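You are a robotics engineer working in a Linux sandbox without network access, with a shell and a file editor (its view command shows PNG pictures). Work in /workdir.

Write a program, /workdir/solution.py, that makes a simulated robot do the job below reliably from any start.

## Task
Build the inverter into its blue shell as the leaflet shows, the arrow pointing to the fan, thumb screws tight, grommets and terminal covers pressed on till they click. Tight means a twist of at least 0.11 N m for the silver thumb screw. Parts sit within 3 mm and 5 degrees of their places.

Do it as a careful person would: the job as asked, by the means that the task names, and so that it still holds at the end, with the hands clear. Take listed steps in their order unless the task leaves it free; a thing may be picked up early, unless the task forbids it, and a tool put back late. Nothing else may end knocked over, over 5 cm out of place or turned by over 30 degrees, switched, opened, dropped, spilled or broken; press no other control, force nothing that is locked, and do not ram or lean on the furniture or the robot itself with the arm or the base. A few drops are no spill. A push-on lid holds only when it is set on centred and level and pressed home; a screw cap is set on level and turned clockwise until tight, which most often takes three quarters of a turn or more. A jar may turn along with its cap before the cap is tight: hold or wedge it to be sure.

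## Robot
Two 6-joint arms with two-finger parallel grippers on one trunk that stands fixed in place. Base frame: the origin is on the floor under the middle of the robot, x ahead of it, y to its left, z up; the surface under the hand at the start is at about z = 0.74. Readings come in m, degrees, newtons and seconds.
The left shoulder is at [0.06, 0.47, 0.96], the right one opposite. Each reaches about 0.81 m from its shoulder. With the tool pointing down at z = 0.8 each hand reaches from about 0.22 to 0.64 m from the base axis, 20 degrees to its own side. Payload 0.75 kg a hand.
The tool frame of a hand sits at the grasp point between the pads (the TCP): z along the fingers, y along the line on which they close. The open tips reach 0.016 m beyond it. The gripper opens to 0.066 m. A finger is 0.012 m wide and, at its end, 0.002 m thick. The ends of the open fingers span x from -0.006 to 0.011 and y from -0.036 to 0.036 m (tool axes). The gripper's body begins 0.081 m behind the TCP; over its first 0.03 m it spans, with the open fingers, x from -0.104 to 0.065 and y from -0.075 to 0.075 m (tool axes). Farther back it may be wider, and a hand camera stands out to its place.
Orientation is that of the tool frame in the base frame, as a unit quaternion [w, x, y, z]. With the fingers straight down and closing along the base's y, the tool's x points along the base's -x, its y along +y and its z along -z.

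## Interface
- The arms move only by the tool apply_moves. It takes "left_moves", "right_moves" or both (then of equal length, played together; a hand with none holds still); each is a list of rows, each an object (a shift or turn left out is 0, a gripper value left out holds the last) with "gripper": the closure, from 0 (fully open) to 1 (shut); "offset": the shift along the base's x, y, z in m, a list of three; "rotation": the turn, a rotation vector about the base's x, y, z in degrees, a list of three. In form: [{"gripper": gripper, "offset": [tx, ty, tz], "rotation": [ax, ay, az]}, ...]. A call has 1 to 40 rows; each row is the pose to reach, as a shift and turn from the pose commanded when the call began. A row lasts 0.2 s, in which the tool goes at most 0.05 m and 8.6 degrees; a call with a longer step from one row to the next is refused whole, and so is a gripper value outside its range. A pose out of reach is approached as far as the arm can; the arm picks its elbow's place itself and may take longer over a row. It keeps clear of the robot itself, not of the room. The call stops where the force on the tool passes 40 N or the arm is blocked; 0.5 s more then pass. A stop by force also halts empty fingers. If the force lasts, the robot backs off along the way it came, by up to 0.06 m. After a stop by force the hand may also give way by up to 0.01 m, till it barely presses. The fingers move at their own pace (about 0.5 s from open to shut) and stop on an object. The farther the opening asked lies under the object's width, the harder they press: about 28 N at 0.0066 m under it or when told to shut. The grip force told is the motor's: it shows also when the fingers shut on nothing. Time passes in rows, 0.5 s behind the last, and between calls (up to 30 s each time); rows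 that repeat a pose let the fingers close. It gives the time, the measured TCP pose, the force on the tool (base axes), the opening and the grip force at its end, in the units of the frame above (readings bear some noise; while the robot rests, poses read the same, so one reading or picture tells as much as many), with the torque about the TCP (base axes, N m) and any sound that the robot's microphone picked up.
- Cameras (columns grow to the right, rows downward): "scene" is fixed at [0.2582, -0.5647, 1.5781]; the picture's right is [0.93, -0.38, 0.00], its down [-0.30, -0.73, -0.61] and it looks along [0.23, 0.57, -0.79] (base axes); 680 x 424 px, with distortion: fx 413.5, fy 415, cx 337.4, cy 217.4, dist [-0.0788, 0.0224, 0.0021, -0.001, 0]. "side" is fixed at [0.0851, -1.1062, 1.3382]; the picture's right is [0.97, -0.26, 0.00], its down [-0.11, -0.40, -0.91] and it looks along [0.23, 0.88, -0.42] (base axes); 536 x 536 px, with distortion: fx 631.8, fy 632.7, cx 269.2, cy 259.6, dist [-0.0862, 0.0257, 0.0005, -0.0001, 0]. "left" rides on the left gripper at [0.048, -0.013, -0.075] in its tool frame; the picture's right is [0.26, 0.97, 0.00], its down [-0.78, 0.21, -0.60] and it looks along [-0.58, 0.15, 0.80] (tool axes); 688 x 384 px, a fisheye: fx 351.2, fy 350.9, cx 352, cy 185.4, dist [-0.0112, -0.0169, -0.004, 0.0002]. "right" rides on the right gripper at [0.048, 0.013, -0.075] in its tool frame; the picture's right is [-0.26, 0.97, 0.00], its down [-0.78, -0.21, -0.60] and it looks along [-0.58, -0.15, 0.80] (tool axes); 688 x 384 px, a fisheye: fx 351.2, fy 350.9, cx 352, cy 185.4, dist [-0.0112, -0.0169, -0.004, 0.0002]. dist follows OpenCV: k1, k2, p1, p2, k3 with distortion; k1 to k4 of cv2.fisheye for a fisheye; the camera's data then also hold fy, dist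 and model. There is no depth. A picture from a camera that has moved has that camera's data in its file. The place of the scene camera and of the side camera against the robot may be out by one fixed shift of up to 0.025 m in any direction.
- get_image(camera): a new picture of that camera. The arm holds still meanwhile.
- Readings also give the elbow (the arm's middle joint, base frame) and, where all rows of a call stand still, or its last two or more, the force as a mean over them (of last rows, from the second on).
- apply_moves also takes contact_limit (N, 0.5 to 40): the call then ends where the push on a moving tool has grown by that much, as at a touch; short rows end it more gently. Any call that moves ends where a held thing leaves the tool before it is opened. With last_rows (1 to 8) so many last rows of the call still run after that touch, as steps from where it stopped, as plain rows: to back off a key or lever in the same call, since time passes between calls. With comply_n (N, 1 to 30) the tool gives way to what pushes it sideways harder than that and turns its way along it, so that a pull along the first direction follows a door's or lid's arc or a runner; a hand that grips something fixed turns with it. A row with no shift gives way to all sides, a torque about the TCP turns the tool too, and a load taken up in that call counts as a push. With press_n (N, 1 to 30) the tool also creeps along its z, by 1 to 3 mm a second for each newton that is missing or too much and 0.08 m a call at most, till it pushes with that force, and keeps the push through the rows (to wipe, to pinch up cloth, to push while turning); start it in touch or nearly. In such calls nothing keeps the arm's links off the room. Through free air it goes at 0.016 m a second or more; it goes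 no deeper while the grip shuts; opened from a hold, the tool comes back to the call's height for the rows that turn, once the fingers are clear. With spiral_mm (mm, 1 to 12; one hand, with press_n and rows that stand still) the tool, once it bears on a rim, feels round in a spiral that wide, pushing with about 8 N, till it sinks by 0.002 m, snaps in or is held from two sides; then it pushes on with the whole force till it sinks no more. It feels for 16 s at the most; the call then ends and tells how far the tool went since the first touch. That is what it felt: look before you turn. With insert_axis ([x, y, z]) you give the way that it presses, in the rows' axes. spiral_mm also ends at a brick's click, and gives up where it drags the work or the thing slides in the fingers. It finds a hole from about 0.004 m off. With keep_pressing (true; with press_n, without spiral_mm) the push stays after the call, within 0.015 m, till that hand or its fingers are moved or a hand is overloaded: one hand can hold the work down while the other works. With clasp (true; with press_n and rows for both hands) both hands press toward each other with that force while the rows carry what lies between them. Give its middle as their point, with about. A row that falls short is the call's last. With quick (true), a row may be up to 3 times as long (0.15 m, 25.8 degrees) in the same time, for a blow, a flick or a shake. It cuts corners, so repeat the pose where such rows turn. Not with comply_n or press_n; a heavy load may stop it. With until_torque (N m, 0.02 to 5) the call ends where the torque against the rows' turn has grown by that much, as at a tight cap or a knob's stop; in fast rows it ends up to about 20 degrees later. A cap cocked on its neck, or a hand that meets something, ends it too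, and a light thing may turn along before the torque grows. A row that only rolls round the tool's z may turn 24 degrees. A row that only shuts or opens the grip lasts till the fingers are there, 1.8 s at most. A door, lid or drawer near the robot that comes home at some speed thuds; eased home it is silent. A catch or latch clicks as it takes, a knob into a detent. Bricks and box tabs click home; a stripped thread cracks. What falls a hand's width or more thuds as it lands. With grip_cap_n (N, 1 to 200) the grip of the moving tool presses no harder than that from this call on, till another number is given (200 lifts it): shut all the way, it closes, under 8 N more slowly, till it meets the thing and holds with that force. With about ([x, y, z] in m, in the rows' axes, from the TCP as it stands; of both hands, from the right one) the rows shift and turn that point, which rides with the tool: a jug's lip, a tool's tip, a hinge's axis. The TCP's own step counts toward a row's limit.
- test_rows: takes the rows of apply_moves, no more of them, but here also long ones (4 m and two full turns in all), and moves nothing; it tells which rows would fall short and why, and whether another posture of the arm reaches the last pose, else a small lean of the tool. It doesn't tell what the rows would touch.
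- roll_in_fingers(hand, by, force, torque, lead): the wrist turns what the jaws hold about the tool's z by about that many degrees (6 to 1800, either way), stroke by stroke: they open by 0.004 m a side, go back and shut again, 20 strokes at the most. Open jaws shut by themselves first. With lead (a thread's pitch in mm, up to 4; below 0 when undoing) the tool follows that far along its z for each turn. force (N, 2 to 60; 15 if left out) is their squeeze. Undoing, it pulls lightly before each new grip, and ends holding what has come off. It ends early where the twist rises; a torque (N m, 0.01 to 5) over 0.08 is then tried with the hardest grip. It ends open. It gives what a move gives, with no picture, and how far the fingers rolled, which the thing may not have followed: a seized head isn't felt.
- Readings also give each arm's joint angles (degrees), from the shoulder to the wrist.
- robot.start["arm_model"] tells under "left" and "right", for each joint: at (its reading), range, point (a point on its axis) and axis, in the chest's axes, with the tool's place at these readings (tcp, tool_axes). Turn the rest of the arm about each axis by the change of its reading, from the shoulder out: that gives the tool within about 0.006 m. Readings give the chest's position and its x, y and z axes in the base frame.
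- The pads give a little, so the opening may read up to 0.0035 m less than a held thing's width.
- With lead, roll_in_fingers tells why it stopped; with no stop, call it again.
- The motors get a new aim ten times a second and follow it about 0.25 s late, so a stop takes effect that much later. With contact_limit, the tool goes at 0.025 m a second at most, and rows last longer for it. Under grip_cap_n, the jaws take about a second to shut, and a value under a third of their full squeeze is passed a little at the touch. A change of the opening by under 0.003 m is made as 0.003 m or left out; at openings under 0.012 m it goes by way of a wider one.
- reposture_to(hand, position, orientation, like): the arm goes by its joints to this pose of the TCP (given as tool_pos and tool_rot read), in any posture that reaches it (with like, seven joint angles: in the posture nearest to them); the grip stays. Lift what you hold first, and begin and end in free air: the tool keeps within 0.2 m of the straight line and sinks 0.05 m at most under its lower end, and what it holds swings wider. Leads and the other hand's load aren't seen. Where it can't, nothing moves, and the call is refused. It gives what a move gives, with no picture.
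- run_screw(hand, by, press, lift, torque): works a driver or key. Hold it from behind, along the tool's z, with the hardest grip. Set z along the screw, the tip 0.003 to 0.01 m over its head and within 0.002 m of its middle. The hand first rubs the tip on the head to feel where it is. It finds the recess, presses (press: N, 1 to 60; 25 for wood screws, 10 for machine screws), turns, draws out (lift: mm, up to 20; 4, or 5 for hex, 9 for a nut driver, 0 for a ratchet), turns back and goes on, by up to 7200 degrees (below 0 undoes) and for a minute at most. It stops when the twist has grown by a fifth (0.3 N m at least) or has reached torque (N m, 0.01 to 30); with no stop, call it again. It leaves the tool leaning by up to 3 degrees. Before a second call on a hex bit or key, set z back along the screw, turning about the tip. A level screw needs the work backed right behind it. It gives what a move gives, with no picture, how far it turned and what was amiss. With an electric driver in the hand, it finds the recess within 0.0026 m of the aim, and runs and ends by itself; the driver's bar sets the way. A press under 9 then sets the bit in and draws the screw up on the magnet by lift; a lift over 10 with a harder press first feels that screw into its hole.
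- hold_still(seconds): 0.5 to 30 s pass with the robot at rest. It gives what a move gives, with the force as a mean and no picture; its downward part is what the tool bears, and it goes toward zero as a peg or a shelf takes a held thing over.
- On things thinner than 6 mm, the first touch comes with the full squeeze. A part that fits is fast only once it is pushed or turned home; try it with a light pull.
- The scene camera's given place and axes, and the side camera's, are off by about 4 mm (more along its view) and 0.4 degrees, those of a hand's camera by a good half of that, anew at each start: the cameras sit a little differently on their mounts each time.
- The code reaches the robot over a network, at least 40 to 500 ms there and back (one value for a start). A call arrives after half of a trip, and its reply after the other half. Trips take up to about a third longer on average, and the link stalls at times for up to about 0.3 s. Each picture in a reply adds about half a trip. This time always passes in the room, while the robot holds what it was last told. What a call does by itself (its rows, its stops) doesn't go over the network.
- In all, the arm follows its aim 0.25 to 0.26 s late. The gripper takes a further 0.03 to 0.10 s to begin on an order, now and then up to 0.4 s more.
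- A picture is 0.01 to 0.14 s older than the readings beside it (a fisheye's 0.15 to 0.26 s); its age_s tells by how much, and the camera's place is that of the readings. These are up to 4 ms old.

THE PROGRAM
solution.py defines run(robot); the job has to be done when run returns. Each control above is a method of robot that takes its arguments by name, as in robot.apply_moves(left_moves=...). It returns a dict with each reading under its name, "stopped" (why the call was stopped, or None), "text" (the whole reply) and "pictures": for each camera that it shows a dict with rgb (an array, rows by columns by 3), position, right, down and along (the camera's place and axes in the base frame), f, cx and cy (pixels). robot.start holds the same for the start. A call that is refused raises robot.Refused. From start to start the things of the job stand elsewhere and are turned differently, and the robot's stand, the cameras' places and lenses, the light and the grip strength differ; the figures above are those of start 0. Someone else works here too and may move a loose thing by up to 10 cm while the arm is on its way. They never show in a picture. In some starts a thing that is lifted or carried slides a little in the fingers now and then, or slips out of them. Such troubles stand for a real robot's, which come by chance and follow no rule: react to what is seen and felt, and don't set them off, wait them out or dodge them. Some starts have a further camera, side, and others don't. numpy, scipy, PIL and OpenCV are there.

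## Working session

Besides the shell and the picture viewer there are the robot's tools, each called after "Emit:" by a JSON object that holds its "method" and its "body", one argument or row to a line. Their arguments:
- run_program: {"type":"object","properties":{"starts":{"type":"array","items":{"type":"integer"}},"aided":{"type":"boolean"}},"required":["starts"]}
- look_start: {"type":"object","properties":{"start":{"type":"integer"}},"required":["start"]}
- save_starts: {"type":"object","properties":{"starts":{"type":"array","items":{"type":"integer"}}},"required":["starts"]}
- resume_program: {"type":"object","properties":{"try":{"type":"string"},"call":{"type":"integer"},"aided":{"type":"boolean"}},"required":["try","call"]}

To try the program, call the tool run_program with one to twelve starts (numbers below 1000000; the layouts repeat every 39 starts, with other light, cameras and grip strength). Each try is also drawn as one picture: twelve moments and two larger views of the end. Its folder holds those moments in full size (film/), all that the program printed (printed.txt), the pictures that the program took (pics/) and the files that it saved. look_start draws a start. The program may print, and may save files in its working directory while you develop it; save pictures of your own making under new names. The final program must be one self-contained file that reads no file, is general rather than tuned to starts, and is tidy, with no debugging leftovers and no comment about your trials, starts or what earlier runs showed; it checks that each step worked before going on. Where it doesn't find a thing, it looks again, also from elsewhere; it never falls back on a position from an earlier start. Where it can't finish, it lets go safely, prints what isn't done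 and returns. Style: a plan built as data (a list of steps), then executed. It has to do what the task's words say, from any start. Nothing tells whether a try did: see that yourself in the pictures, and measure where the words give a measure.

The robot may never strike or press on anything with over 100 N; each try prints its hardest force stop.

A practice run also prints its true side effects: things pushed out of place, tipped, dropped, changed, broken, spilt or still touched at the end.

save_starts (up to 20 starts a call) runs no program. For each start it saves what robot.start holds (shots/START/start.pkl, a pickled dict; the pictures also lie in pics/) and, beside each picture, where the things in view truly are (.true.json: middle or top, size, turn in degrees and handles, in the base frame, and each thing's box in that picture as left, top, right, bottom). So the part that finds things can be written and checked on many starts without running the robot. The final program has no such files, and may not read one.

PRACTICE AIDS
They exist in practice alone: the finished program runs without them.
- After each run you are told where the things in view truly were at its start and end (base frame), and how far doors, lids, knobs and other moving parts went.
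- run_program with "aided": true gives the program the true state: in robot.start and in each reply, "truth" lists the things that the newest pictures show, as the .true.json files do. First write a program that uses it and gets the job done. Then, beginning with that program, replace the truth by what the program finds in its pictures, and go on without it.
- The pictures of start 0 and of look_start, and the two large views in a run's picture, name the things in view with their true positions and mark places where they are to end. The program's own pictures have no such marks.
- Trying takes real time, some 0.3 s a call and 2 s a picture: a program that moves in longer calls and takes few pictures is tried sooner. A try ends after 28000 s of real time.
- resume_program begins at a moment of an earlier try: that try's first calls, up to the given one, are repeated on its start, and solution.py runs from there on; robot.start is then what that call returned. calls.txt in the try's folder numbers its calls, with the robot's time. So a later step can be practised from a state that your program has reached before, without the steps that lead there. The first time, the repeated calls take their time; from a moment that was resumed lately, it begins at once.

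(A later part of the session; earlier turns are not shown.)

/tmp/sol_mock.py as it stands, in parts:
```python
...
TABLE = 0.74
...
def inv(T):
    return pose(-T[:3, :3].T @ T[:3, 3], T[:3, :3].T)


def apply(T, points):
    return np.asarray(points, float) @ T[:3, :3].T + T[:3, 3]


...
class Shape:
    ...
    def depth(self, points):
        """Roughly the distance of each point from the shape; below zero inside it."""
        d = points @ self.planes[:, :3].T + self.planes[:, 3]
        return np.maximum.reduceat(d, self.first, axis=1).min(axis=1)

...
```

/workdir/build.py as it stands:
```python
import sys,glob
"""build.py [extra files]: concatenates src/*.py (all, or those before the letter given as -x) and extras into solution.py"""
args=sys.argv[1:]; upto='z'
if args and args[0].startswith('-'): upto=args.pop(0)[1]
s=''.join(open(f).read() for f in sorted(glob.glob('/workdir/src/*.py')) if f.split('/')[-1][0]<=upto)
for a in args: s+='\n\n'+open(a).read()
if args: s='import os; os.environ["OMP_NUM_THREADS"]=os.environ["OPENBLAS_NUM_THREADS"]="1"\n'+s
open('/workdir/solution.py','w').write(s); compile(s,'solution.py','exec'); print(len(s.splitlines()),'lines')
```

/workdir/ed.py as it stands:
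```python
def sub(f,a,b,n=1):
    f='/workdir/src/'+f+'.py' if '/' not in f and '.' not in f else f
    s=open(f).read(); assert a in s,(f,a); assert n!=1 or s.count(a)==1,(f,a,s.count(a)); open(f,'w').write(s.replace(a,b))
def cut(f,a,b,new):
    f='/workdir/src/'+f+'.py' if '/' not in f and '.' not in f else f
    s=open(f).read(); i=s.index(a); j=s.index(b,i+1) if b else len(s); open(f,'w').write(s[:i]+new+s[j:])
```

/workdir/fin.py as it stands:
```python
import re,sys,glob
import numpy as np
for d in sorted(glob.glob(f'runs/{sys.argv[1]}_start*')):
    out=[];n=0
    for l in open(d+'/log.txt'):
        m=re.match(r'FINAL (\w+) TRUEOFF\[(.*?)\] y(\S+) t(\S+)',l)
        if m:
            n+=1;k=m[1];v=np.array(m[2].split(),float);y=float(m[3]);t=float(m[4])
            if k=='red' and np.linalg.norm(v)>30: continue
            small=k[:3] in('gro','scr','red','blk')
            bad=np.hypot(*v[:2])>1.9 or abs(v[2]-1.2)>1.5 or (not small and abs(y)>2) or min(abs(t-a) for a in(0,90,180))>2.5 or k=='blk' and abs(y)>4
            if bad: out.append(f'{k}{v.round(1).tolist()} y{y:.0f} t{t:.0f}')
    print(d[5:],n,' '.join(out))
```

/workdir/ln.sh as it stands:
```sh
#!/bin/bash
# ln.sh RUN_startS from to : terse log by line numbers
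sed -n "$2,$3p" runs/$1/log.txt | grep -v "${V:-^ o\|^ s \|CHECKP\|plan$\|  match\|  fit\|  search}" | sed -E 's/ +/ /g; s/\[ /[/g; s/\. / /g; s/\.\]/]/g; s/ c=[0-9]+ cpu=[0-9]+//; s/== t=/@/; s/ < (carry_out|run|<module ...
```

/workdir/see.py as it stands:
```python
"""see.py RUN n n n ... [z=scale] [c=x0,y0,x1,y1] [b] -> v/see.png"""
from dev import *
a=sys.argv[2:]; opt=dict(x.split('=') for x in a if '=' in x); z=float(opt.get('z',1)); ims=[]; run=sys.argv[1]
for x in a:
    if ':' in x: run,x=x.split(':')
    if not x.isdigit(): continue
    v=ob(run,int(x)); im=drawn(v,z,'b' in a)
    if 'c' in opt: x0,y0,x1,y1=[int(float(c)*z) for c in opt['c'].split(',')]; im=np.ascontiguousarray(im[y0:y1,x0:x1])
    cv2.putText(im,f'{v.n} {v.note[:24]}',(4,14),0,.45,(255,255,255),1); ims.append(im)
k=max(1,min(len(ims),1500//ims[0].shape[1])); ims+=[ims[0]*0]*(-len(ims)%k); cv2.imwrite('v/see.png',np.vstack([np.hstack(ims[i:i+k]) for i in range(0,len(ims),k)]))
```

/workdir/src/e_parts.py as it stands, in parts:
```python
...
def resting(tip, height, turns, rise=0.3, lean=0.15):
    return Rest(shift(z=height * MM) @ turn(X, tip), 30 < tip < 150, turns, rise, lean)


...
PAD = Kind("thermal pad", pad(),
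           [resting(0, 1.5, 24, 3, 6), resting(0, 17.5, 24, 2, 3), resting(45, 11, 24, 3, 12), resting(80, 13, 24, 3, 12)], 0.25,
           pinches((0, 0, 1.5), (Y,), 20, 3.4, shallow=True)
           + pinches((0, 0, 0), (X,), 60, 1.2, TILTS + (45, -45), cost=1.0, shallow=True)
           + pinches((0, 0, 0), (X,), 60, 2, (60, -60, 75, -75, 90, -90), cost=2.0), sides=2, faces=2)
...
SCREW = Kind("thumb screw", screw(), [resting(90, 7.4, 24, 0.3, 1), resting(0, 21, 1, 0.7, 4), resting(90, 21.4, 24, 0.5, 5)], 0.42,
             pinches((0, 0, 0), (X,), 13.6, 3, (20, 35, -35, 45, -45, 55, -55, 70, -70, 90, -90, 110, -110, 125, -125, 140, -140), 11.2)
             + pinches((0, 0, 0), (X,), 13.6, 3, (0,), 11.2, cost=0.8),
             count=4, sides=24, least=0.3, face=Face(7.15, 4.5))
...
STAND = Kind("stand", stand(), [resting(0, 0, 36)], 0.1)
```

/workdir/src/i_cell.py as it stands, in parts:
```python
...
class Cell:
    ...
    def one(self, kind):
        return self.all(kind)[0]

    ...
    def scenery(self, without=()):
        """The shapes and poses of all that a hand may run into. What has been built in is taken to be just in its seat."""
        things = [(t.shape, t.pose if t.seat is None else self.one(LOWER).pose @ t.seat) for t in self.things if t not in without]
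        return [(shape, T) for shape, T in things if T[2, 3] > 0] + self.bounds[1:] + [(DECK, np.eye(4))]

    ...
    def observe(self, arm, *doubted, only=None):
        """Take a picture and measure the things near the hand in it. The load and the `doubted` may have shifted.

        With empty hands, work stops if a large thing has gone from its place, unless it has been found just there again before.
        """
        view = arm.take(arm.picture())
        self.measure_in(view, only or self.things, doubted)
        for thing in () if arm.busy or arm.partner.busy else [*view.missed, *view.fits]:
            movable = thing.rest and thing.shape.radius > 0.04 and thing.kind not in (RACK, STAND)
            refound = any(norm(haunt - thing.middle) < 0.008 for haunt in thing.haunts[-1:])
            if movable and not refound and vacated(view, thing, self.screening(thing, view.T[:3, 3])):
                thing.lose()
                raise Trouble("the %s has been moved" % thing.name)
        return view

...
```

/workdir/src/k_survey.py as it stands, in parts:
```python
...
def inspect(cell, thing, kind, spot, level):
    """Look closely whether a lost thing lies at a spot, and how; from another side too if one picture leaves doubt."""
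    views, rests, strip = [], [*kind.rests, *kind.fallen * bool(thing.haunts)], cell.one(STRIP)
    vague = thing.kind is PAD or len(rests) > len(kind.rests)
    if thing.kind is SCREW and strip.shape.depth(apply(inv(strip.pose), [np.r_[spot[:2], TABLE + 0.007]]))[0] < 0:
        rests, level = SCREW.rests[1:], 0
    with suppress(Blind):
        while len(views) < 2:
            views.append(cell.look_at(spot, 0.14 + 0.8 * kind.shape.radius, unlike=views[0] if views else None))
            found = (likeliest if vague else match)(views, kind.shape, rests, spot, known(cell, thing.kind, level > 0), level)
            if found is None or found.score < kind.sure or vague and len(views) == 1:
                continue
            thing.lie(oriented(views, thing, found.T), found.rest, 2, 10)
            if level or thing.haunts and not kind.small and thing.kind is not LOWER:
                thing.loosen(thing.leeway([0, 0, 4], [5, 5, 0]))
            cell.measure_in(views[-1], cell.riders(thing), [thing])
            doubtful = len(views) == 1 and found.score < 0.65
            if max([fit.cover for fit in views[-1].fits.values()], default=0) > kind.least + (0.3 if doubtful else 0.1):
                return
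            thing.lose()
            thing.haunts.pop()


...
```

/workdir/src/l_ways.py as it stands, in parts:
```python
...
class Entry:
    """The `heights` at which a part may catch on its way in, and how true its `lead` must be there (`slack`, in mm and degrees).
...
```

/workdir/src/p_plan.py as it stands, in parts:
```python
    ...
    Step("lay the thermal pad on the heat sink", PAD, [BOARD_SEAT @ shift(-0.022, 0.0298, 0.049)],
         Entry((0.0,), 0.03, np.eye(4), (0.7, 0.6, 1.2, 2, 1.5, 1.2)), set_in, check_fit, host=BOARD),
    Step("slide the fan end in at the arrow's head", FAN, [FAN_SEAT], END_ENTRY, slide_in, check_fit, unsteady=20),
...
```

```bash
cd /workdir && X="aim\|bore" W=190 ./ln.sh 053_start189 372 450; cat src/m_stance.py | sed -n 1,75p
```

```text
 result pad True [0.1 -0.1 -2.2 10.6 0.3 -1.7] true[327 274 742] y-91 t0
@909 take pad[325 275 739] y88 t11 left tilt 0 w 60 q [31.2 27.3 117 11.2 44.6 24.9]
 shut 58.9 [0.3 -1.2 1.3 -0.1 0.3 0.8] pad[324 275 741] y88 t14 true[327 274 742] y-91 t0
 inhand 58.9 [0.2 0.5 -0.4 -3.4 -0.1 -0.4]
@926 bring pad to bench [325 275 741.5] q [33.5 24.5 122.1 6.5 35.8 32.8]
 entered 0.0 [-0.3 -2.4 2.5 1.2 0.2 -3.4] F [-4.6 2.7 1.3] gap 58.9
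 sunk True [-1 -1.7 2.8 -0.5 0.5 0 ] F [-2 0.9 0.6] gap 58.9
 result pad True [-1.2 -3.8 -1.4 11.6 0.7 -0.2] true[331 273 742] y-90 t0
@946 take pad[329 274 740] y90 t12 left tilt 0 w 60 q [30.4 28 115.6 12.3 45.9 25.1]
 TROUBLE ('the fingers did not shut on the thermal pad as they should',) @ close_in < pick < shift_part < fetch
 located low[413 70 770] y29 t0 -> low[413 70 770] y29 t0 true[416 69 769] y30 t0
@973 take pad[328 275 742] y89 t14 left tilt 0 w 20 q [28.2 27.3 117 16.2 46.2 108.8]
 TROUBLE ('the thermal pad lies otherwise than it seemed',) @ close_in < pick < fetch
 located low[413 70 770] y29 t0 -> low[413 70 770] y29 t0 true[416 69 769] y30 t0
@988 take pad[326 251 740] y90 t14 left tilt 0 w 20 q [31 26.8 117.3 21.9 42.7 -72.4]
 TROUBLE ('the fingers did not shut on the thermal pad as they should',) @ close_in < pick < fetch
 located low[413 70 770] y29 t0 -> low[413 70 770] y29 t0 true[416 69 769] y30 t0
@1015 take pad[325 251 739] y-91 t16 left tilt -15 w 60 q [37.8 24.1 121.4 4.2 34.1 37.7]
 TROUBLE ('the fingers did not shut on the thermal pad as they should',) @ close_in < pick < fetch
 located low[413 70 770] y29 t0 -> low[413 70 770] y29 t0 true[416 69 769] y30 t0
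@1044 take pad[326 247 745] y88 t17 left tilt 15 w 60 q [39.7 24.6 120.1 2 36.9 -140 ]
 TROUBLE ('the fingers did not shut on the thermal pad as they should',) @ close_in < pick < fetch
 located low[413 69 770] y29 t0 -> low[413 69 770] y29 t0 true[416 69 769] y30 t0
@1076 take pad[327 248 742] y-96 t13 left tilt 0 w 20 q [37.1 30.4 110 5.2 52.2 121.9]
 TROUBLE ('the thermal pad lies otherwise than it seemed',) @ close_in < pick < fetch
FAILED thermal pad enough
STEP thermal pad 1093
@1093 take fan[466 -148 771] y180 t3 right tilt 0 w 16.6 q [37.1 43.3 76.4 0.6 57.9 36.2]
 shut 15.2 [0.3 0.6 -0.4 0 0.1 0.1] fan[466 -148 771] y180 t3 true[470 -149 771] y180 t88
 inhand 15.2 [0 0.2 0.4 1.3 -0.6 -0.2]


# ---------------------------------------------------------------- choosing where the case stands

Move = namedtuple("Move", "cost sweep leg")  # sweep: the poses that the case passes through on this leg
UPPER_SEAT = shift(z=0.03)
FIN_GRASPS = [g._replace(T=UPPER_SEAT @ g.T) for x in (0, -45, 45)
              for g in pinches((x, 0, 42), (Y, -Y), 41.6, 8, (0, 22, -22, 42, -42), 14, abs(x) / 150)]
WALL_GRASPS = [g for x, y in ((-27, -44.5), (36, 44.5), (42, 44.5))
               for g in pinches((x, y, 29.6), (Y, -Y), 3, 12, (0, 22, -22, 42, -42), cost=abs(x) / 150)]
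END_GRASPS = [g for x in (0, -62, 62) for y in (-44.5, 44.5) for g in pinches((x, y, 29.6), (Y, -Y), 3, 12, (0, 25, -25, 45, -45), cost=abs(x) / 100)]
NEVER = 50.0  # the cost of what cannot be done


def levelled(T):
    return flat(T[0, 3], T[1, 3], heading(T[:3, 0]))


def free_seats(cell, step):
    return [seat for seat in step.seats if not any(t.seat is seat for t in cell.things)]


def loose(cell, kind):
    return [t for t in cell.all(kind) if t.seat is None]


def built_before(kind):
    """The shapes and poses that make up the case when the turn of a kind of part comes."""
    steps = itertools.takewhile(lambda step: step.kind is not kind, PLAN)
    return [(LOWER.shape, np.eye(4))] + [(step.kind.shape, seat) for step in steps for seat in step.seats]


def finishing(cell, step, poses):
    """What it costs to make a step's part fast in each of many poses."""
    if step.finish is None:
        return np.zeros(len(poses))
    return np.min([reach_costs(cell, [step.finish], poses @ spin) for spin in spins(np.eye(4), 3)], axis=(0, 2, 3))


def tightness(clearance):
    return np.where(clearance < 0.008, np.inf, np.maximum(0, 1 - clearance / 0.025))


def strides(A, B):
    """How much of a move it is from each of many poses on the bench to another."""
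    turned = np.arccos(np.clip((A[..., :2, 0] * B[..., :2, 0]).sum(axis=-1), -1, 1))
    return np.hypot(np.linalg.norm((A - B)[..., :2, 3], axis=-1) / 0.2, turned)


class Slides:
    """The ways of dragging the case, as a graph with a node for each stance and for each grasp that is within reach there."""

    def __init__(self, poses, neighbours, cost, hindrance):
        self.count = count = len(poses)
        usable = (cost < 3.5) & np.isfinite(hindrance)[:, None]
        stance, column = np.nonzero(usable)
        self.stance, self.column = np.r_[np.arange(count), stance], np.r_[np.full(count, -1), column]
        node = count - 1 + np.cumsum(usable).reshape(usable.shape)
        (a, b), source = neighbours, len(self.stance)
        pair, k = np.nonzero(usable[a] & usable[b])
        toll = strides(poses[a], poses[b])[pair] * (1 + 0.6 * cost[a[pair], k] + 0.3 * hindrance[a[pair]])
        edges = [(node[a[pair], k], node[b[pair], k], toll), (stance, node[usable], cost[usable] / 2),
                 (node[usable], stance, 2 + cost[usable] / 2), (np.full(count, source), np.arange(count), np.ones(count))]
        start, end, weight = map(np.concatenate, zip(*edges))
        self.graph = coo_matrix((weight + 1e-6, (start, end)), (source + 1,) * 2).tocsr()

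    def costs(self, prices):
        """The least cost from each stance, given a price for ending at each."""
        self.graph.data[-self.count:] = prices + 1e-6
        far, self.next = dijkstra(self.graph, indices=len(self.stance), return_predecessors=True, limit=prices.min() + 2 * NEVER)
        return far[:self.count]

    def first_leg(self):
        """The arm and grasp, and the stances, of the first leg from the last stance under the latest prices."""
        nodes = [self.next[self.count - 1]]
```

```bash
cd /workdir && cat > /tmp/e1.py <<'E'
from ed import *
sub('i_cell','else [*view.missed, *view.fits]:','else view.missed:')
E
PYTHONPATH=. python /tmp/e1.py && python build.py; X="aim\|bore" W=170 ./ln.sh 053_start189 338 372; sed -n 365,420p runs/053_start189/log.txt | grep "^ o\|^==\|^ s" | sed -E 's/ (low|up|strip|board|fan|out|rack|stand|red|blk|scr.|gro.):[0-9.\/()]+//g' | cut -c1-90 | tr '\n' ';' | cut -c1-2500
```

```text
3224 lines
@840 take pad[497 343 751] y-89 t58 left tilt 30 w 60 q [19.8 28.1 118.3 -54.3 11.5 77 ]
 shut 58.9 [-1.6 -1.1 0.6 -0.1 0.5 0 ] pad[497 343 751] y91 t58 true[499 343 752] y-89 t59
 inhand 58.9 [-0.1 1.5 0 0.2 -0.1 0.1]
@856 bring pad to bench [325 275 741.5] q [26.2 38.1 101.9 17.4 67.3 19.2]
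 entered 0.0 [1.9 -0.2 -0.3 -0.1 -0.6 0.1] F [-3 0.7 -2.1] gap 58.9
 sunk True [1.8 -0.2 -1.6 -1.9 -0.6 0.1] F [-3 0.7 -2.1] gap 58.9
 result pad True [1.9 -0.4 -2 -3.9 0 -0.4] true[328 276 742] y-90 t0
@872 take pad[325 277 739] y90 t4 left tilt 0 w 60 q [36.2 21.8 127.4 -2.1 27.4 42.2]
 shut 58.9 [-1.5 -0.8 2.2 -0.2 0.7 -0.1] pad[326 277 740] y90 t10 true[328 276 742] y-90 t0
 inhand 58.9 [-0.1 2.4 -1.4 -2.6 0.2 0.2]
@891 bring pad to bench [325 275 741.5] q [33.8 24.3 122.2 5.4 35.5 33.3]
 entered 0.0 [-0.5 0.1 0 1.4 0.2 -2.2] F [-1.4 1.1 -0.1] gap 58.9
 sunk True [-0.6 0 0 1.5 0.2 -2.2] F [-1.4 1.1 -0.1] gap 58.9
 result pad True [0.1 -0.1 -2.2 10.6 0.3 -1.7] true[327 274 742] y-91 t0
 o133 l pad:0.93/0.1 | ; o134 l pad:0.85/1.2 | ; s n=3 left=0.91 [-1.6 -1.6  3.5  0.9  0.4 -2.3]; o135 l pad:0.86/0.1 | ; o136 l pad:0.92/2.1 | ;== t=909 c=480 cpu=134 take pad[325. 275. 739.] y88 t11 left tilt 0 w 60 q [ 31.2  27.3 11; o137 l pad:0.85/2.6 | ; o138 l pad:0.79/0.4 | ; s n=3 left=2.07 [ 0.6 -0.7  1.2 -0.   0.2  0.9]; o139 l pad:0.90/1.3 | ;== t=926 c=491 cpu=134 bring pad to bench [325.  275.  741.5] q [ 33.5  24.5 122.1   6.5  ; o140 l pad:0.90/0.2 | ; o141 l pad:0.88/0.5 | ; s n=3 left=1.00 [-0.6 -2.3  2.7  1.1  0.3 -3.5]; o142 l pad:0.91/4.5 | ;== t=946 c=504 cpu=135 take pad[329. 274. 740.] y90 t12 left tilt 0 w 60 q [ 30.4  28.  11; o143 l pad:0.68/2.1 | ; o144 l pad:0.73/0.3 | ; s n=5 left=4.08 [-0.6  0.2  2.4  0.4 -0.1 -0.1]; o145 l |;== t=973 c=520 cpu=138 plan;== t=973 c=520 cpu=139 take pad[328. 275. 742.] y89 t14 left tilt 0 w 20 q [ 28.2  27.3 11; o146 l | pad:0.16(161); o147 l | ;== t=988 c=525 cpu=141 plan;== t=988 c=525 cpu=143 take pad[326. 251. 740.] y90 t14 left tilt 0 w 20 q [ 31.   26.8 11; o148 l pad:0.69/6.1 |; o149 l pad:0.80/3.5 |; s n=0 left=11.69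 [ 1.5  0.3  7.  -0.1  0.   0.6]; o150 l pad:0.62/2.9 | ;== t=1015 c=535 cpu=146 plan;== t=1015 c=535 cpu=147 take pad[325. 251. 739.] y-91 t16 left tilt -15 w 60 q [ 37.8  24.; o151 l pad:0.79/1.3 | ; o152 l pad:0.76/0.3 | ; s n=1 left=0.98 [-0.4  0.   0.6 -0.1 -0.4  0.1];
```

```bash
cd /workdir && PYTHONPATH=$PYTHONPATH:. python see.py 053_start189 129 130 136 137 143 144 146 148 149 z=1.4 c=160,30,510,300; grep -n "o128\|o129\|o130\|o131" runs/053_start189/log.txt | cut -c1-100;  X="aim\|bore" W=170 ./ln.sh 053_start175 535 590
```

```text
353: o128 l pad:0.92/1.3 stand:0.95/0.1 | scr1:0.44(153)
355: o129 l pad:0.73/2.8 low:0.91/0.9 stand:0.93/0.1 scr1:0.62/0.3 | 
358: o130 l pad:0.92/3.1 low:1.00/0.9 stand:0.86/1.2 scr1:0.60/0.9 | 
359: o131 l pad:0.89/0.4 stand:0.91/0.2 scr1:0.59/0.2 | 
 result pad True [0.6 -2.8 -1.7 -3.4 -0.3 -0.6] true[355 276 742] y-30 t0
@1467 take pad[351 278 740] y149 t3 left tilt 0 w 60 q [32.6 25 120.9 0.3 33.9 95.5]
 shut 58.9 [-0.2 0.4 0.7 -0.1 -0.2 0.1] pad[351 278 740] y150 t2 true[355 276 742] y-30 t0
 inhand 58.9 [0.2 0.4 -0.9 0.3 0.2 -0.1]
@1483 bring pad to bench [350 275 741.5] q [32.5 25 120.6 5.7 33.4 -58.6]
 entered 0.0 [-0.3 0.8 -0.7 -0.5 0.4 0 ] F [0.3 0 -2.5] gap 58.9
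 sunk True [-0.2 -0.2 -1.5 5.7 0.1 -0.1] F [0.3 0 -2.5] gap 58.9
 result pad True [0 0.8 -2 10.3 0.9 -0.4] true[354 275 742] y-180 t0
@1503 take pad[350 276 739] y0 t10 left tilt 0 w 60 q [36.7 28.3 114.5 -4.9 43.8 -46.9]
 TROUBLE ('the fingers did not shut on the thermal pad as they should',) @ close_in < pick < shift_part < fetch
 located low[388 84 770] y91 t0 -> low[389 84 770] y91 t0 true[393 83 769] y91 t0
@1540 take pad[350 277 741] y0 t14 left tilt 15 w 60 q [29.8 24.2 120.6 9.4 35.6 115.1]
 TROUBLE ('the thermal pad lies otherwise than it seemed',) @ close_in < pick < shift_part < fetch
 located low[389 84 770] y91 t0 -> low[389 84 770] y91 t0 true[393 83 769] y91 t0
@1558 take pad[338 276 742] y179 t12 left tilt -15 w 60 q [32.4 21.9 125.5 8.5 28.8 -62.7]
 TROUBLE ('the fingers did not shut on the thermal pad as they should',) @ close_in < pick < shift_part < fetch
 located low[389 84 770] y91 t0 -> low[389 84 770] y91 t0 true[393 83 769] y91 t0
@1594 take pad[338 277 742] y0 t13 left tilt 0 w 60 q [38.4 27.2 116.5 -7.8 45.2 136.9]
 TROUBLE ('the thermal pad lies otherwise than it seemed',) @ close_in < pick < shift_part < fetch
 located low[389 84 770] y91 t0 -> low[389 84 770] y91 t0 true[393 83 769] y91 t0
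@1612 take pad[325 274 743] y179 t14 left tilt 15 w 60 q [47.3 34.1 108.8 -16.5 59.8 -29.3]
```

View /workdir/v/see.png

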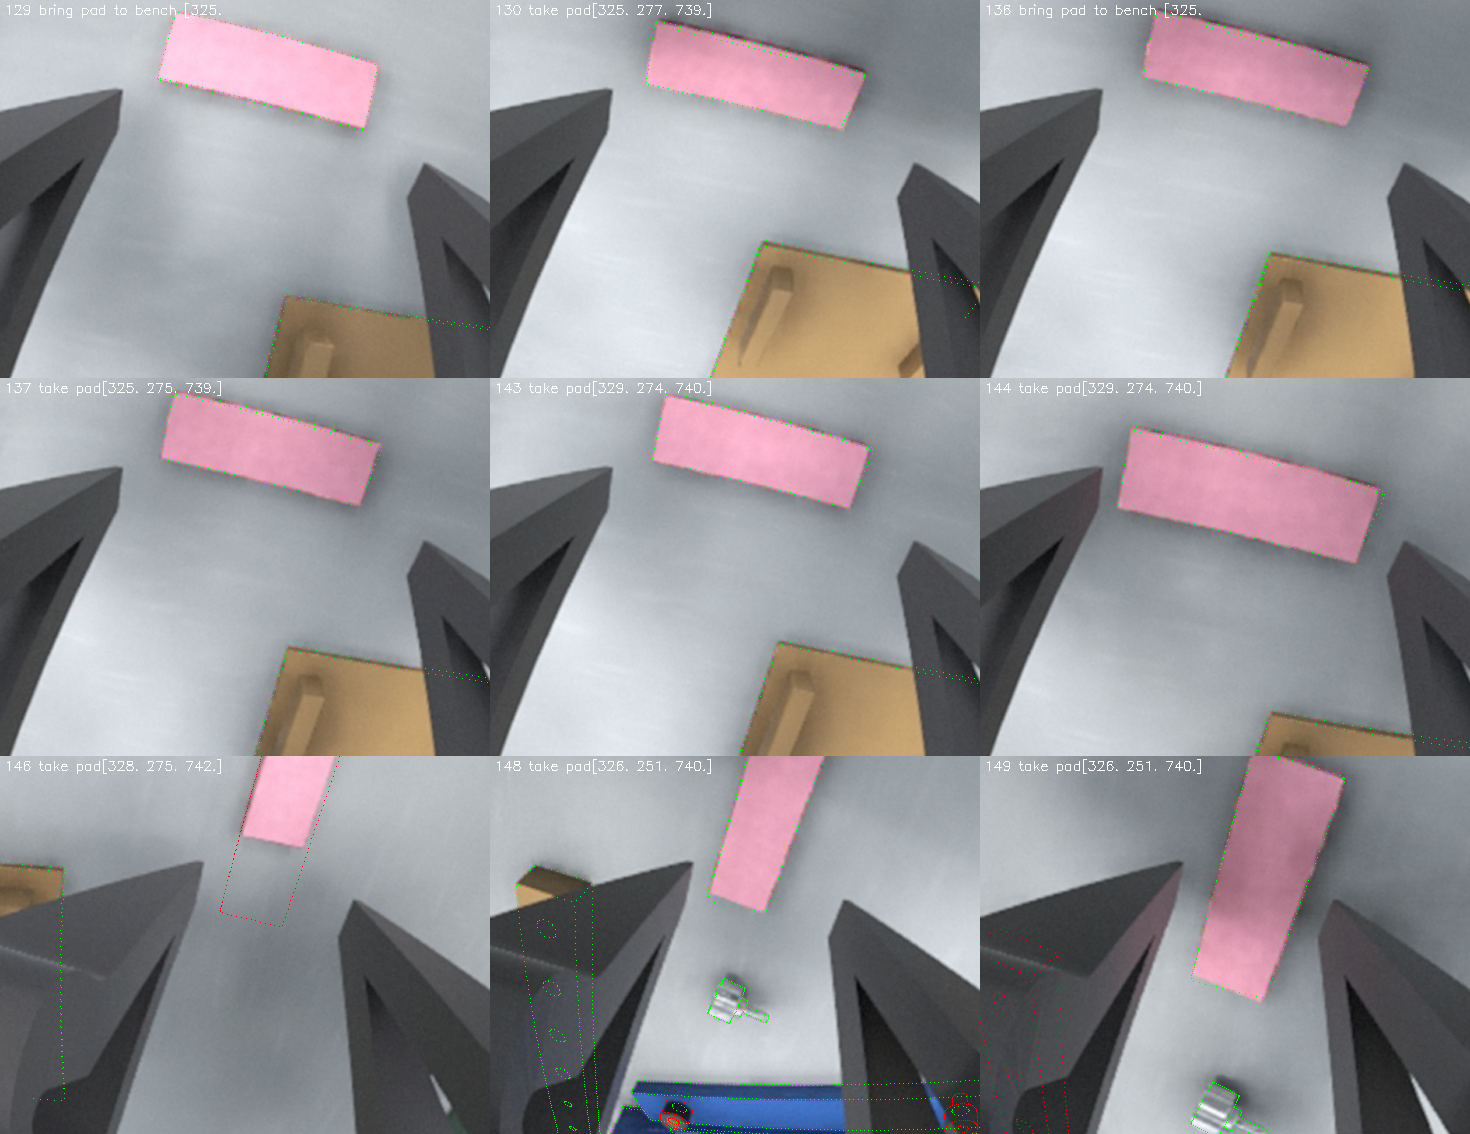

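```bash
cd /workdir && cat > /tmp/e1.py <<'E'
from ed import *
sub('e_parts','''           [resting(0, 1.5, 24, 3, 6), resting(0, 17.5, 24, 2, 3), resting(45, 11, 24, 3, 12), resting(80, 13, 24, 3, 12)], 0.25,''',
'''           [resting(0, 1.5, 24, 0.3, 0.5), resting(0, 1.5, 24, 3, 6), resting(0, 17.5, 24, 2, 3),
            resting(45, 11, 24, 3, 12), resting(80, 13, 24, 3, 12)], 0.25,''')
sub('k_survey','''        rests, level = SCREW.rests[1:], 0
''','''        rests, level = SCREW.rests[1:], 0
    if thing.kind is PAD:  # with nothing to lean on, it lies flat
        alone = min(shape.depth(apply(inv(T), [np.r_[spot[:2], TABLE]]))[0] for shape, T in cell.scenery()) > 0.035
        rests = rests[:1] if alone and not cell.one(STAND).lost else rests[1:]
''')
E
PYTHONPATH=. python /tmp/e1.py && python build.py; for s in 174 176 184 191 188; do n=$(grep -n "pad does not" runs/053_start$s/log.txt | head -1 | cut -d: -f1); echo "# $s"; X="aim\|bore" W=150 ./ln.sh 053_start$s $((n-16)) $((n+22)) | grep -v "^@.*plan\|located" | tail -13; done; grep -n "PAD.rests\|rests\[" src/*.py dry.py mock.py | cut -c1-170
```

```text
3228 lines
# 174
 rub 2 from 24.5 [3.1 1.7 16.4 0.6 -0.5 0.6] F [-2.3 -3.2 1.2] gap 23.5
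 sunk True [0.9 -0.3 1 0.2 -0.2 -0.1] F [-1.6 -4.7 -0.3] gap 23.5
 result out True [0.4 -1.3 0.2 -2.2 0 0 ] TO[0.4 1.5 0.1] y0 t88
STEP outlet end 1249
@1249 review pad
 result pad True [-3.1 0.7 0.7 0.3 -0.3 2 ] TO[3.6 -0.2 1.8] y0 t0
 TROUBLE ('the thermal pad does not sit right',) @ check_fit < review
@1263 take pad[388 -104 797] y-69 t1 right tilt 0 w 20 q [49.1 37.5 82.5 -1.9 58.6 118.7]
 TROUBLE ('the fingers did not shut on the thermal pad as they should',) @ close_in < pick < fetch
@1301 take pad[388 -103 797] y-71 t0 right tilt 0 w 20 q [49.7 38.2 81.1 -1.5 59.2 -59 ]
 shut 18.7 [-0.3 -0.8 0.7 -0.4 -0.1 0.1] pad[388 -103 796] y109 t0 true[389 -100 797] y-71 t0
 inhand 18.7 [-0.2 0.4 0.5 -0.5 1.3 -0.7]
@1328 bring pad to seat [388.2 -106.7 796.4] q [49 37.9 82.1 -0.1 58.5 -61 ]
# 176
 inhand 18.7 [0.5 -0.1 -0.7 0.3 -0.4 0 ]
@1228 bring pad to seat [387.7 23.6 796.7] q [52 50.4 57.4 3.9 72.8 36.1]
 entered 0.0 [0.2 0.7 1.1 0.7 1.2 0 ] F [4.3 -6.5 0 ] gap 18.7
 rub 2 from 1.4 [-1.1 1.7 0.1 0.3 0 -0.4] F [0.2 0.1 12.2] gap 18.7
 sunk True [-1.1 1.8 0.3 0.4 -2.3 -1.2] F [0.2 0.1 12.2] gap 18.7
 result pad True [-2.3 2.4 -0.1 0.2 0.1 -0.9] TO[-1.7 1.9 1.8] y-1 t0
 TROUBLE ('the thermal pad does not sit right',) @ check_fit
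@1281 take pad[386 26 796] y-17 t0 left tilt 15 w 20 q [56.6 40.6 78.1 -9.7 51.4 -132.6]
 shut 18.7 [0.9 0.2 1.9 -0.1 -0.2 0.1] pad[386 26 797] y163 t0 true[385 26 797] y-17 t0
 inhand 18.7 [0.8 0 -2.1 0 -0.5 -0.1]
@1314 bring pad to seat [388 23 796.6] q [56.4 40.6 77.4 -9.6 51.4 -131.9]
 entered 0.0 [0 0.1 2 0.4 1.7 0 ] F [-3.5 4.8 0.2] gap 18.7
 rub 2 from 2.1 [0.8 -0.7 0.6 -0.3 0.1 -0.7] F [-1.8 1.5 8.9] gap 18.7
# 184
@1251 bring pad to seat [376.5 -26.2 796.4] q [56.5 47.7 64.6 1.9 55.4 -25.3]
 entered 0.0 [0.9 0.4 0.6 0.1 -0.8 0.3] F [1.4 -3.2 -1.1] gap 18.8
 rub 2 from 1.8 [2.5 2.4 1.9 0.5 -0.5 -0.1] F [-0.6 1.9 5.7] gap 18.8
 rub 3.5 from 1.8 [2.2 1.8 1.9 0.3 -0.5 0.1] F [5.4 -4.9 8.2] gap 18.8
 sunk True [2.1 1.5 1.5 0 -0.7 0 ] F [1.3 -2.1 0 ] gap 18.8
 result pad True [2.3 2.2 0 -0.1 0.1 0.1] TO[-2.8 -2.5 1.8] y1 t0
 TROUBLE ('the thermal pad does not sit right',) @ check_fit
@1299 take pad[379 -28 796] y-75 t1 right tilt 0 w 20 q [53.3 48.4 61.4 5.1 69.4 -48.3]
 shut 18.9 [-0.6 -0.2 2.1 -0.3 0 0 ] pad[379 -28 796] y105 t1 true[378 -21 797] y-74 t0
 inhand 18.9 [-0.5 0.1 -1.8 0 -0.4 -0.1]
@1322 bring pad to seat [376.2 -25.9 796.3] q [54 48.3 61.3 4.4 69.7 -47.4]
 entered 0.0 [0.1 0.2 1.8 1 0.4 -0.1] F [-6 -9 -0.7] gap 18.9
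 sunk True [-0.2 -0.8 -0.2 -0.2 -0.1 0.1] F [6.5 10 3.4] gap 18.9
# 191
 result out True [-0.4 -0.3 0.3 -1 0.3 -0.1] TO[0.1 0.5 0.1] y0 t88
STEP outlet end 1595
@1595 review pad
 result pad True [2.4 -1.6 -0.1 -0.1 0.1 -0.4] TO[-2 1.7 1.8] y0 t0
 TROUBLE ('the thermal pad does not sit right',) @ check_fit < review
@1608 take pad[404 -77 797] y-72 t0 right tilt 0 w 20 q [49.4 43.8 70.5 1.3 65.4 -59.6]
 shut 18.9 [0.3 1.5 2.4 0.1 0 0.1] pad[404 -77 796] y108 t0 true[401 -72 797] y109 t0
 inhand 18.9 [0 0.1 -1.7 -0.1 0.5 -0.2]
@1626 bring pad to seat [404.4 -74 796.6] q [49.4 44 69.7 1.5 65.8 -60.4]
 entered 0.0 [-0.1 0.2 0.3 -0.3 -0.3 0.1] F [2.9 1.5 -0.1] gap 18.9
 sunk True [0.5 -0.8 0.4 -0.4 -0.3 0 ] F [2.9 1.5 -0.1] gap 18.9
 result pad True [0.4 -0.7 0.1 0 -0.2 -0.1] TO[0.1 -1.1 1.8] y1 t0
STEP thermal pad 1648
# 188
 rub 3.5 from 4.5 [2.4 0.7 4.4 0 -0.6 0.4] F [-0.1 -1.1 14.5] gap 18.8
 rub 5 from 4.9 [1.5 0.4 4.6 0.1 -0.5 -0.1] F [1.7 -1.2 18.3] gap 18.8
 rub 6.5 from 4.5 [2 0.2 4.5 -0.1 -0.7 0.4] F [-2.6 2.2 16.3] gap 18.8
 sunk False [2.3 0.2 4.4 0.1 -0.5 0.2] F [2.9 -2.4 8.9] gap 18.8
 TROUBLE ('the thermal pad does not go in',) @ work_in < insert < set_in
@1171 put back pad [-0.4 -0.2 3.4 -1 0.2 -0.2]
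@1171 bring pad to bench [562.9 239.5 756.1] q [13.8 45.7 82.4 42.7 45.2 -102.3]
 entered 0.013 [-0.1 0.5 9.8 0.5 0.1 0.2] F [3 -0.9 -0.8] gap 18.8
 rub 2 from 2.8 [1.2 -0.8 2.6 0.1 -0.3 -0.2] F [-2 1.1 7.9] gap 18.8
 rub 3.5 from 2.2 [0.8 -1.7 2 0.1 -0.2 -0.3] F [-2.8 0.3 11 ] gap 18.8
 sunk True [1.2 -1.7 2 -0.2 -0.2 0.4] F [-5.2 0.4 3.6] gap 18.8
@1214 seek pad
@1219 inspect thermal pad [564.6 237.3 757.5] 0.0
src/j_find.py:119:    size, height, found = kind.shape.radius, TABLE + apply(kind.rests[0].T, kind.shape.middle)[2], []
src/k_survey.py:80:        rests, level = SCREW.rests[1:], 0
src/k_survey.py:83:        rests = rests[:1] if alone and not cell.one(STAND).lost else rests[1:]
src/k_survey.py:104:    whole = replace(kind, shape=joined(cell.riders(lost[0])), rests=kind.rests[:1] if kind is SCREW else kind.rests)
src/l_ways.py:139:    for rest in kind.fallen if kind in (FAN, OUTLET) else kind.rests[:1] + [TOPPLING.get(kind, kind.rests[-1])] * tipped:
src/m_stance.py:168:        site = Site(self.poses[path[-1]], 0, cell.bench, None, LOWER.rests[0])
src/m_stance.py:176:        goals = [Site(T, np.inf, cell.bench, FLAT_ENTRY, LOWER.rests[0]) for T in self.grid[best]]
src/q_run.py:7:    origin = Site(leg.pick, 0, cell.bench, RACK_ENTRY, thing.rest or thing.kind.rests[0])
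dry.py:8:        t=cell.add(k); rest=k.rests[0]
dry.py:10:        if k is GROMMET and s==17 and T[2,3]<.752: T=flat(T[0,3],T[1,3],30)@k.rests[1].T; rest=k.rests[1]
dry.py:15:    P=np.array([flat(.42+dx+.08*a,-.1+dy+.08*b)@RED_COVER.rests[0].T for a,b in r.normal(size=(200,2))]); T=P[np.flatnonzero(f.clearance(RED_COVER.shape,P)>.015
dry.py:16:    cell.add(RED_COVER).lie(T,RED_COVER.rests[0],1,1)
mock.py:46:        k=KIND[t.name]; cell.add(k).lie(t.pose,k.rests[[r is t.rest for r in t.kind.rests].index(True)],1,1)
```

```bash
cd /workdir && cat > /tmp/e1.py <<'E'
from ed import *
sub('p_plan','''Entry((0.0,), 0.03, np.eye(4), (0.7, 0.6, 1.2, 2, 1.5, 1.2)), set_in''','''Entry((0.0,), 0.03, np.eye(4), (0.7, 0.6, 1.2, 2, 1.5, 1.2), rubs=(), depth=0.0015), set_in''')
E
PYTHONPATH=. python /tmp/e1.py && python build.py; for f in runs/04[78]_*/log.txt runs/053_*/log.txt; do grep "result pad.*TRUEOFF" $f | tail -1 | sed -E 's/ +/ /g; s/\[ /[/g' | awk '{gsub(/[\[\]]/," "); gsub("TRUEOFF",""); printf "%.1f/%.1f ", sqrt($4^2+$5^2), sqrt($10^2+$11^2)}'; done; echo; for k in liner board fan out up; do echo -n "$k: "; for f in runs/04[78]_*/log.txt runs/053_*/log.txt; do grep "result $k .*TRUEOFF" $f | tail -1 | sed -E 's/ +/ /g; s/\[ /[/g' | awk '{gsub(/[\[\]]/," "); gsub("TRUEOFF",""); printf "%.1f ", sqrt($10^2+$11^2)}'; done; echo; done; python fin.py 053 | tail -30 | cut -c1-220
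```

```text
3228 lines
0.4/1.2 1.7/0.6 0.8/1.1 2.1/2.3 0.9/1.0 1.4/1.1 1.1/2.2 1.2/1.5 0.5/1.0 1.3/2.1 2.6/2.1 0.8/1.0 1.4/1.3 1.6/2.9 0.8/1.2 1.4/1.1 2.0/1.2 2.2/1.3 1.8/1.2 0.3/0.1 1.1/0.9 0.2/0.1 0.5/2.2 1.7/2.0 0.9/1.8 1.9/1.7 0.9/0.6 0.9/0.5 0.9/0.1 2.3/2.9 1.5/1.3 2.3/1.3 1.0/1.1 2.6/1.4 
liner: 1.4 0.0 1.0 1.0 1.0 1.0 0.0 1.4 1.4 1.0 1.4 1.0 0.9 1.4 1.0 1.0 1.0 0.0 1.0 1.0 1.0 1.0 1.0 4.1 1.4 1.0 1.4 1.0 1.4 1.0 1.0 1.0 1.0 0.9 0.9 
board: 1.0 1.4 1.0 1.0 1.0 1.0 0.0 0.0 1.0 1.0 1.0 0.9 1.0 0.0 0.0 1.0 0.0 1.4 1.4 0.0 1.0 0.0 1.0 0.0 1.0 1.0 1.0 1.0 0.0 1.0 0.0 0.0 0.0 0.0 
fan: 0.5 1.1 1.9 1.3 0.9 1.3 0.9 0.6 0.2 0.4 1.4 0.3 1.6 0.7 0.7 1.1 0.3 0.5 0.2 1.3 0.7 0.7 0.9 0.8 1.0 1.0 0.4 1.0 0.2 0.3 0.8 0.8 0.9 
out: 0.8 0.7 1.0 0.4 0.4 0.6 0.4 0.2 1.1 0.7 0.6 0.4 0.2 0.1 0.6 0.2 1.4 0.9 0.9 0.2 0.9 0.8 0.4 0.7 1.6 0.9 0.3 1.2 1.1 0.6 0.7 0.9 0.3 0.5 0.9 
up: 1.4 1.4 1.0 0.0 0.0 4.0 2.3 1.0 1.4 1.0 5.0 1.0 1.0 1.4 1.4 1.0 0.0 0.0 1.0 1.4 1.0 0.0 1.0 1.4 2.0 1.0 0.0 0.0 1.4 1.0 1.0 1.0 1.4 1.0 
053_start172 14 up[0.0, 0.0, 3.6] y0 t2 liner[0.6, 1.9, 2.5] y-1 t3 board[-0.6, -1.9, 2.3] y0 t3 pad[2.0, -2.8, 5.8] y2 t2 gro0[0.0, -0.2, 2.8] y18 t0 scr1[-51.2, -36.2, -54.5] y30 t90
053_start174 16 
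053_start175 9 liner[-0.4, -3.6, 2.5] y-1 t3 board[-0.9, 1.8, 2.3] y0 t3 pad[0.3, 1.8, 1.8] y-1 t3
053_start176 16 out[-0.2, 2.0, 0.1] y0 t88
053_start178 15 
053_start180 16 blk[1.4, -0.4, 1.6] y-11 t88 gro1[-0.1, -0.2, 2.8] y-28 t0
053_start184 0 
053_start186 15 
053_start188 16 blk[1.9, 1.0, 1.6] y-4 t88
053_start189 16 
053_start191 16 
053_start194 16 
```

```bash
cd /workdir && sed -n 75,178p src/m_stance.py
```

```text
        nodes = [self.next[self.count - 1]]
        while nodes[-1] >= self.count:
            nodes.append(self.next[nodes[-1]])
        return self.column[nodes[0]], self.stance[nodes[:-1]]


class Stances:
    """The poses in which the case has room on the bench, and what the steps of the job cost in each.

    `barred` lists steps with poses of the case in which there turned out to be no way to do them.
    """

    def __init__(self, cell):
        self.cell, self.tables, self.barred = cell, {}, []
        grid = np.arange(0.3, 0.66, 0.01), np.arange(-0.36, 0.37, 0.02), np.arange(0, 360, 15)
        poses = level_poses(*grid)
        clearance = Floor([(t.shape, t.pose) for t in cell.things if not t.kind.grasps and not t.lost] + cell.bounds).clearance(LOWER.shape, poses)
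        free = np.isfinite(tightness(clearance))
        self.grid, self.tight = poses[free], tightness(clearance[free])
        index = np.where(free, np.cumsum(free) - 1, -1).reshape([len(g) for g in grid])
        index = np.pad(index, ((1, 1), (1, 1), (0, 0)), constant_values=-1)
        ways = [way for way in itertools.product((-1, 0, 1), repeat=3) if 0 < np.abs(way).sum() < 3]
        pairs = np.hstack([(index.ravel(), np.roll(index, way, (0, 1, 2)).ravel()) for way in ways])
        self.neighbours = pairs[:, (pairs >= 0).all(axis=0)]
        self.handles = {kind: [g._replace(cost=g.cost + c) for g in grasps if (c := crowding(g, np.eye(4), built_before(kind))) < 2]
                        for kind, grasps in ((BOARD, END_GRASPS), (UPPER, WALL_GRASPS), (BLACK_COVER, FIN_GRASPS))}

    def table(self, key, costs):
        """Costs at all stances and, in a last row, where the case stands now."""
        if key not in self.tables:
            self.tables[key] = costs(self.grid)
        return np.vstack([self.tables[key], costs(self.poses[-1:])])

    def grasping(self, grasps):
        return self.table(id(grasps), lambda poses: reach_costs(self.cell, grasps, poses).reshape(len(poses), -1))

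    def filling(self, step, seat):
        """What filling a seat costs at each stance, for each arm and grasp."""
        def costs(poses):
            cost = np.full((len(poses), 2, len(step.kind.grasps)), np.inf)
            for at, k, snug in step.fitting[id(seat)]:
                stops = [at] + [at @ shift(z=step.entry.heights[0] + step.entry.hover)] * step.entry.level
                reach = np.max([reach_costs(self.cell, [step.kind.grasps[k]], poses @ stop)[..., 0] for stop in stops], axis=0)
                cost[..., k] = np.minimum(cost[..., k], snug + reach)
            return cost + finishing(self.cell, step, poses @ seat)[:, None, None]

        if not step.entry.level:
            return self.table(id(seat), costs)
        holding = self.grasping(FIN_GRASPS).reshape(len(self.poses), 2, -1).min(axis=2)[:, ::-1]
        return self.table(id(seat), costs) + (holding / 2 + thrusting(self.cell, self.poses @ seat))[..., None]

    def move(self, steps, stuck):
        """The move of the case that best serves the steps to come, or None if it had better stay.

        The steps are gone through backwards, to find what the rest of the job costs from each stance, later moves included.
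        """
        cell, case, here = self.cell, self.cell.one(LOWER), len(self.grid)
        self.poses = np.vstack([self.grid, levelled(case.pose)[None]])
        near = np.flatnonzero(strides(self.grid, self.poses[here]) < 0.25)
        neighbours = np.hstack([self.neighbours, (near, np.full(len(near), here))])
        later, hindrance, handles, radius = 0, np.r_[self.tight, 0], None, np.r_[np.full(here, 0.3), 0.12]
        for step in steps[::-1]:
            parts, seats = loose(cell, step.kind), free_seats(cell, step)
            barred = sum((NEVER * (strides(self.poses, T) < radius) for failed, T in self.barred if failed is step), 0 * radius)
            for part in parts:
                if part in stuck:
                    hindrance[:-1] += np.where(under(part.middle[None], self.grid, 0.015)[:, 0], np.inf, 0)
                    barred += NEVER * in_the_way(cell, part.middle[None], self.poses)[:, 0]
                elif part.kind.small:
                    hindrance[:-1] += 1.5 * in_the_way(cell, part.middle[None], self.grid)[:, 0]
                elif part.parent is None:
                    hindrance[:-1] += tightness(Floor([(part.shape, part.pose)]).clearance(LOWER.shape, self.grid))
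            handles = self.handles.get(step.kind, handles)
            slides = Slides(self.poses, neighbours, self.grasping(handles), hindrance)
            lifts = self.grasping(LOWER.grasps).reshape(here + 1, 2, -1).min(axis=2) + (0 if step.light else np.inf)
            held = Relay(cell, parts, resting_sites(cell, parts)).holds(vetted=step is steps[0])
            costs = [np.minimum((self.filling(step, seat) + held).min(axis=(1, 2)), NEVER) for seat in seats]
            onward = {(): later}
            for left in (c for n in range(len(seats)) for c in itertools.combinations(range(len(seats)), n + 1)):
                value = np.min([costs[k] + onward[tuple(j for j in left if j != k)] for k in left], axis=0) + barred * (len(left) == 1)
                prices = value + hindrance
                landed = (prices[:, None] + lifts).min(axis=0)
                lifted = 2 + (lifts + np.minimum(landed, landed[::-1] + 2 + lifts.sum(axis=1).min())).min(axis=1)
                dragged = slides.costs(np.minimum(prices, lifted)) + 1.5 * step.light + step.unsteady * (len(left) == len(step.seats))
                later = onward[left] = np.minimum(value, np.minimum(lifted, dragged))
        if lifted[here] < min(value[here] - 0.3, dragged[here]):
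            move, dragged = self.lift(prices[:-1]), slides.costs(prices) + 1.5
            if move and move.cost < min(value[here], dragged[here] + 2):
                return move
        if dragged[here] > value[here] - 0.3:
            return None
        column, path = slides.first_leg()
        arm, k = divmod(column, len(handles))
        site = Site(self.poses[path[-1]], 0, cell.bench, None, LOWER.rests[0])
        return Move(dragged[here], self.poses[path], Leg(case, cell.arms[arm], handles[k], self.poses[here], site, site.T))

    def lift(self, prices):
        """The best way to carry the case to a stance."""
        cell, case = self.cell, self.cell.one(LOWER)
        best = np.argsort(prices + self.grasping(LOWER.grasps)[:-1].min(axis=1))[:400]
        sites = resting_sites(cell, [case])
        goals = [Site(T, np.inf, cell.bench, FLAT_ENTRY, LOWER.rests[0]) for T in self.grid[best]]
        cost, legs = Relay(cell, [case], sites + goals).way(np.r_[np.full(len(sites), np.inf), prices[best] + 1.2])
        return Move(cost, np.array([leg.place for leg in legs]), legs[0]) if legs else None
```

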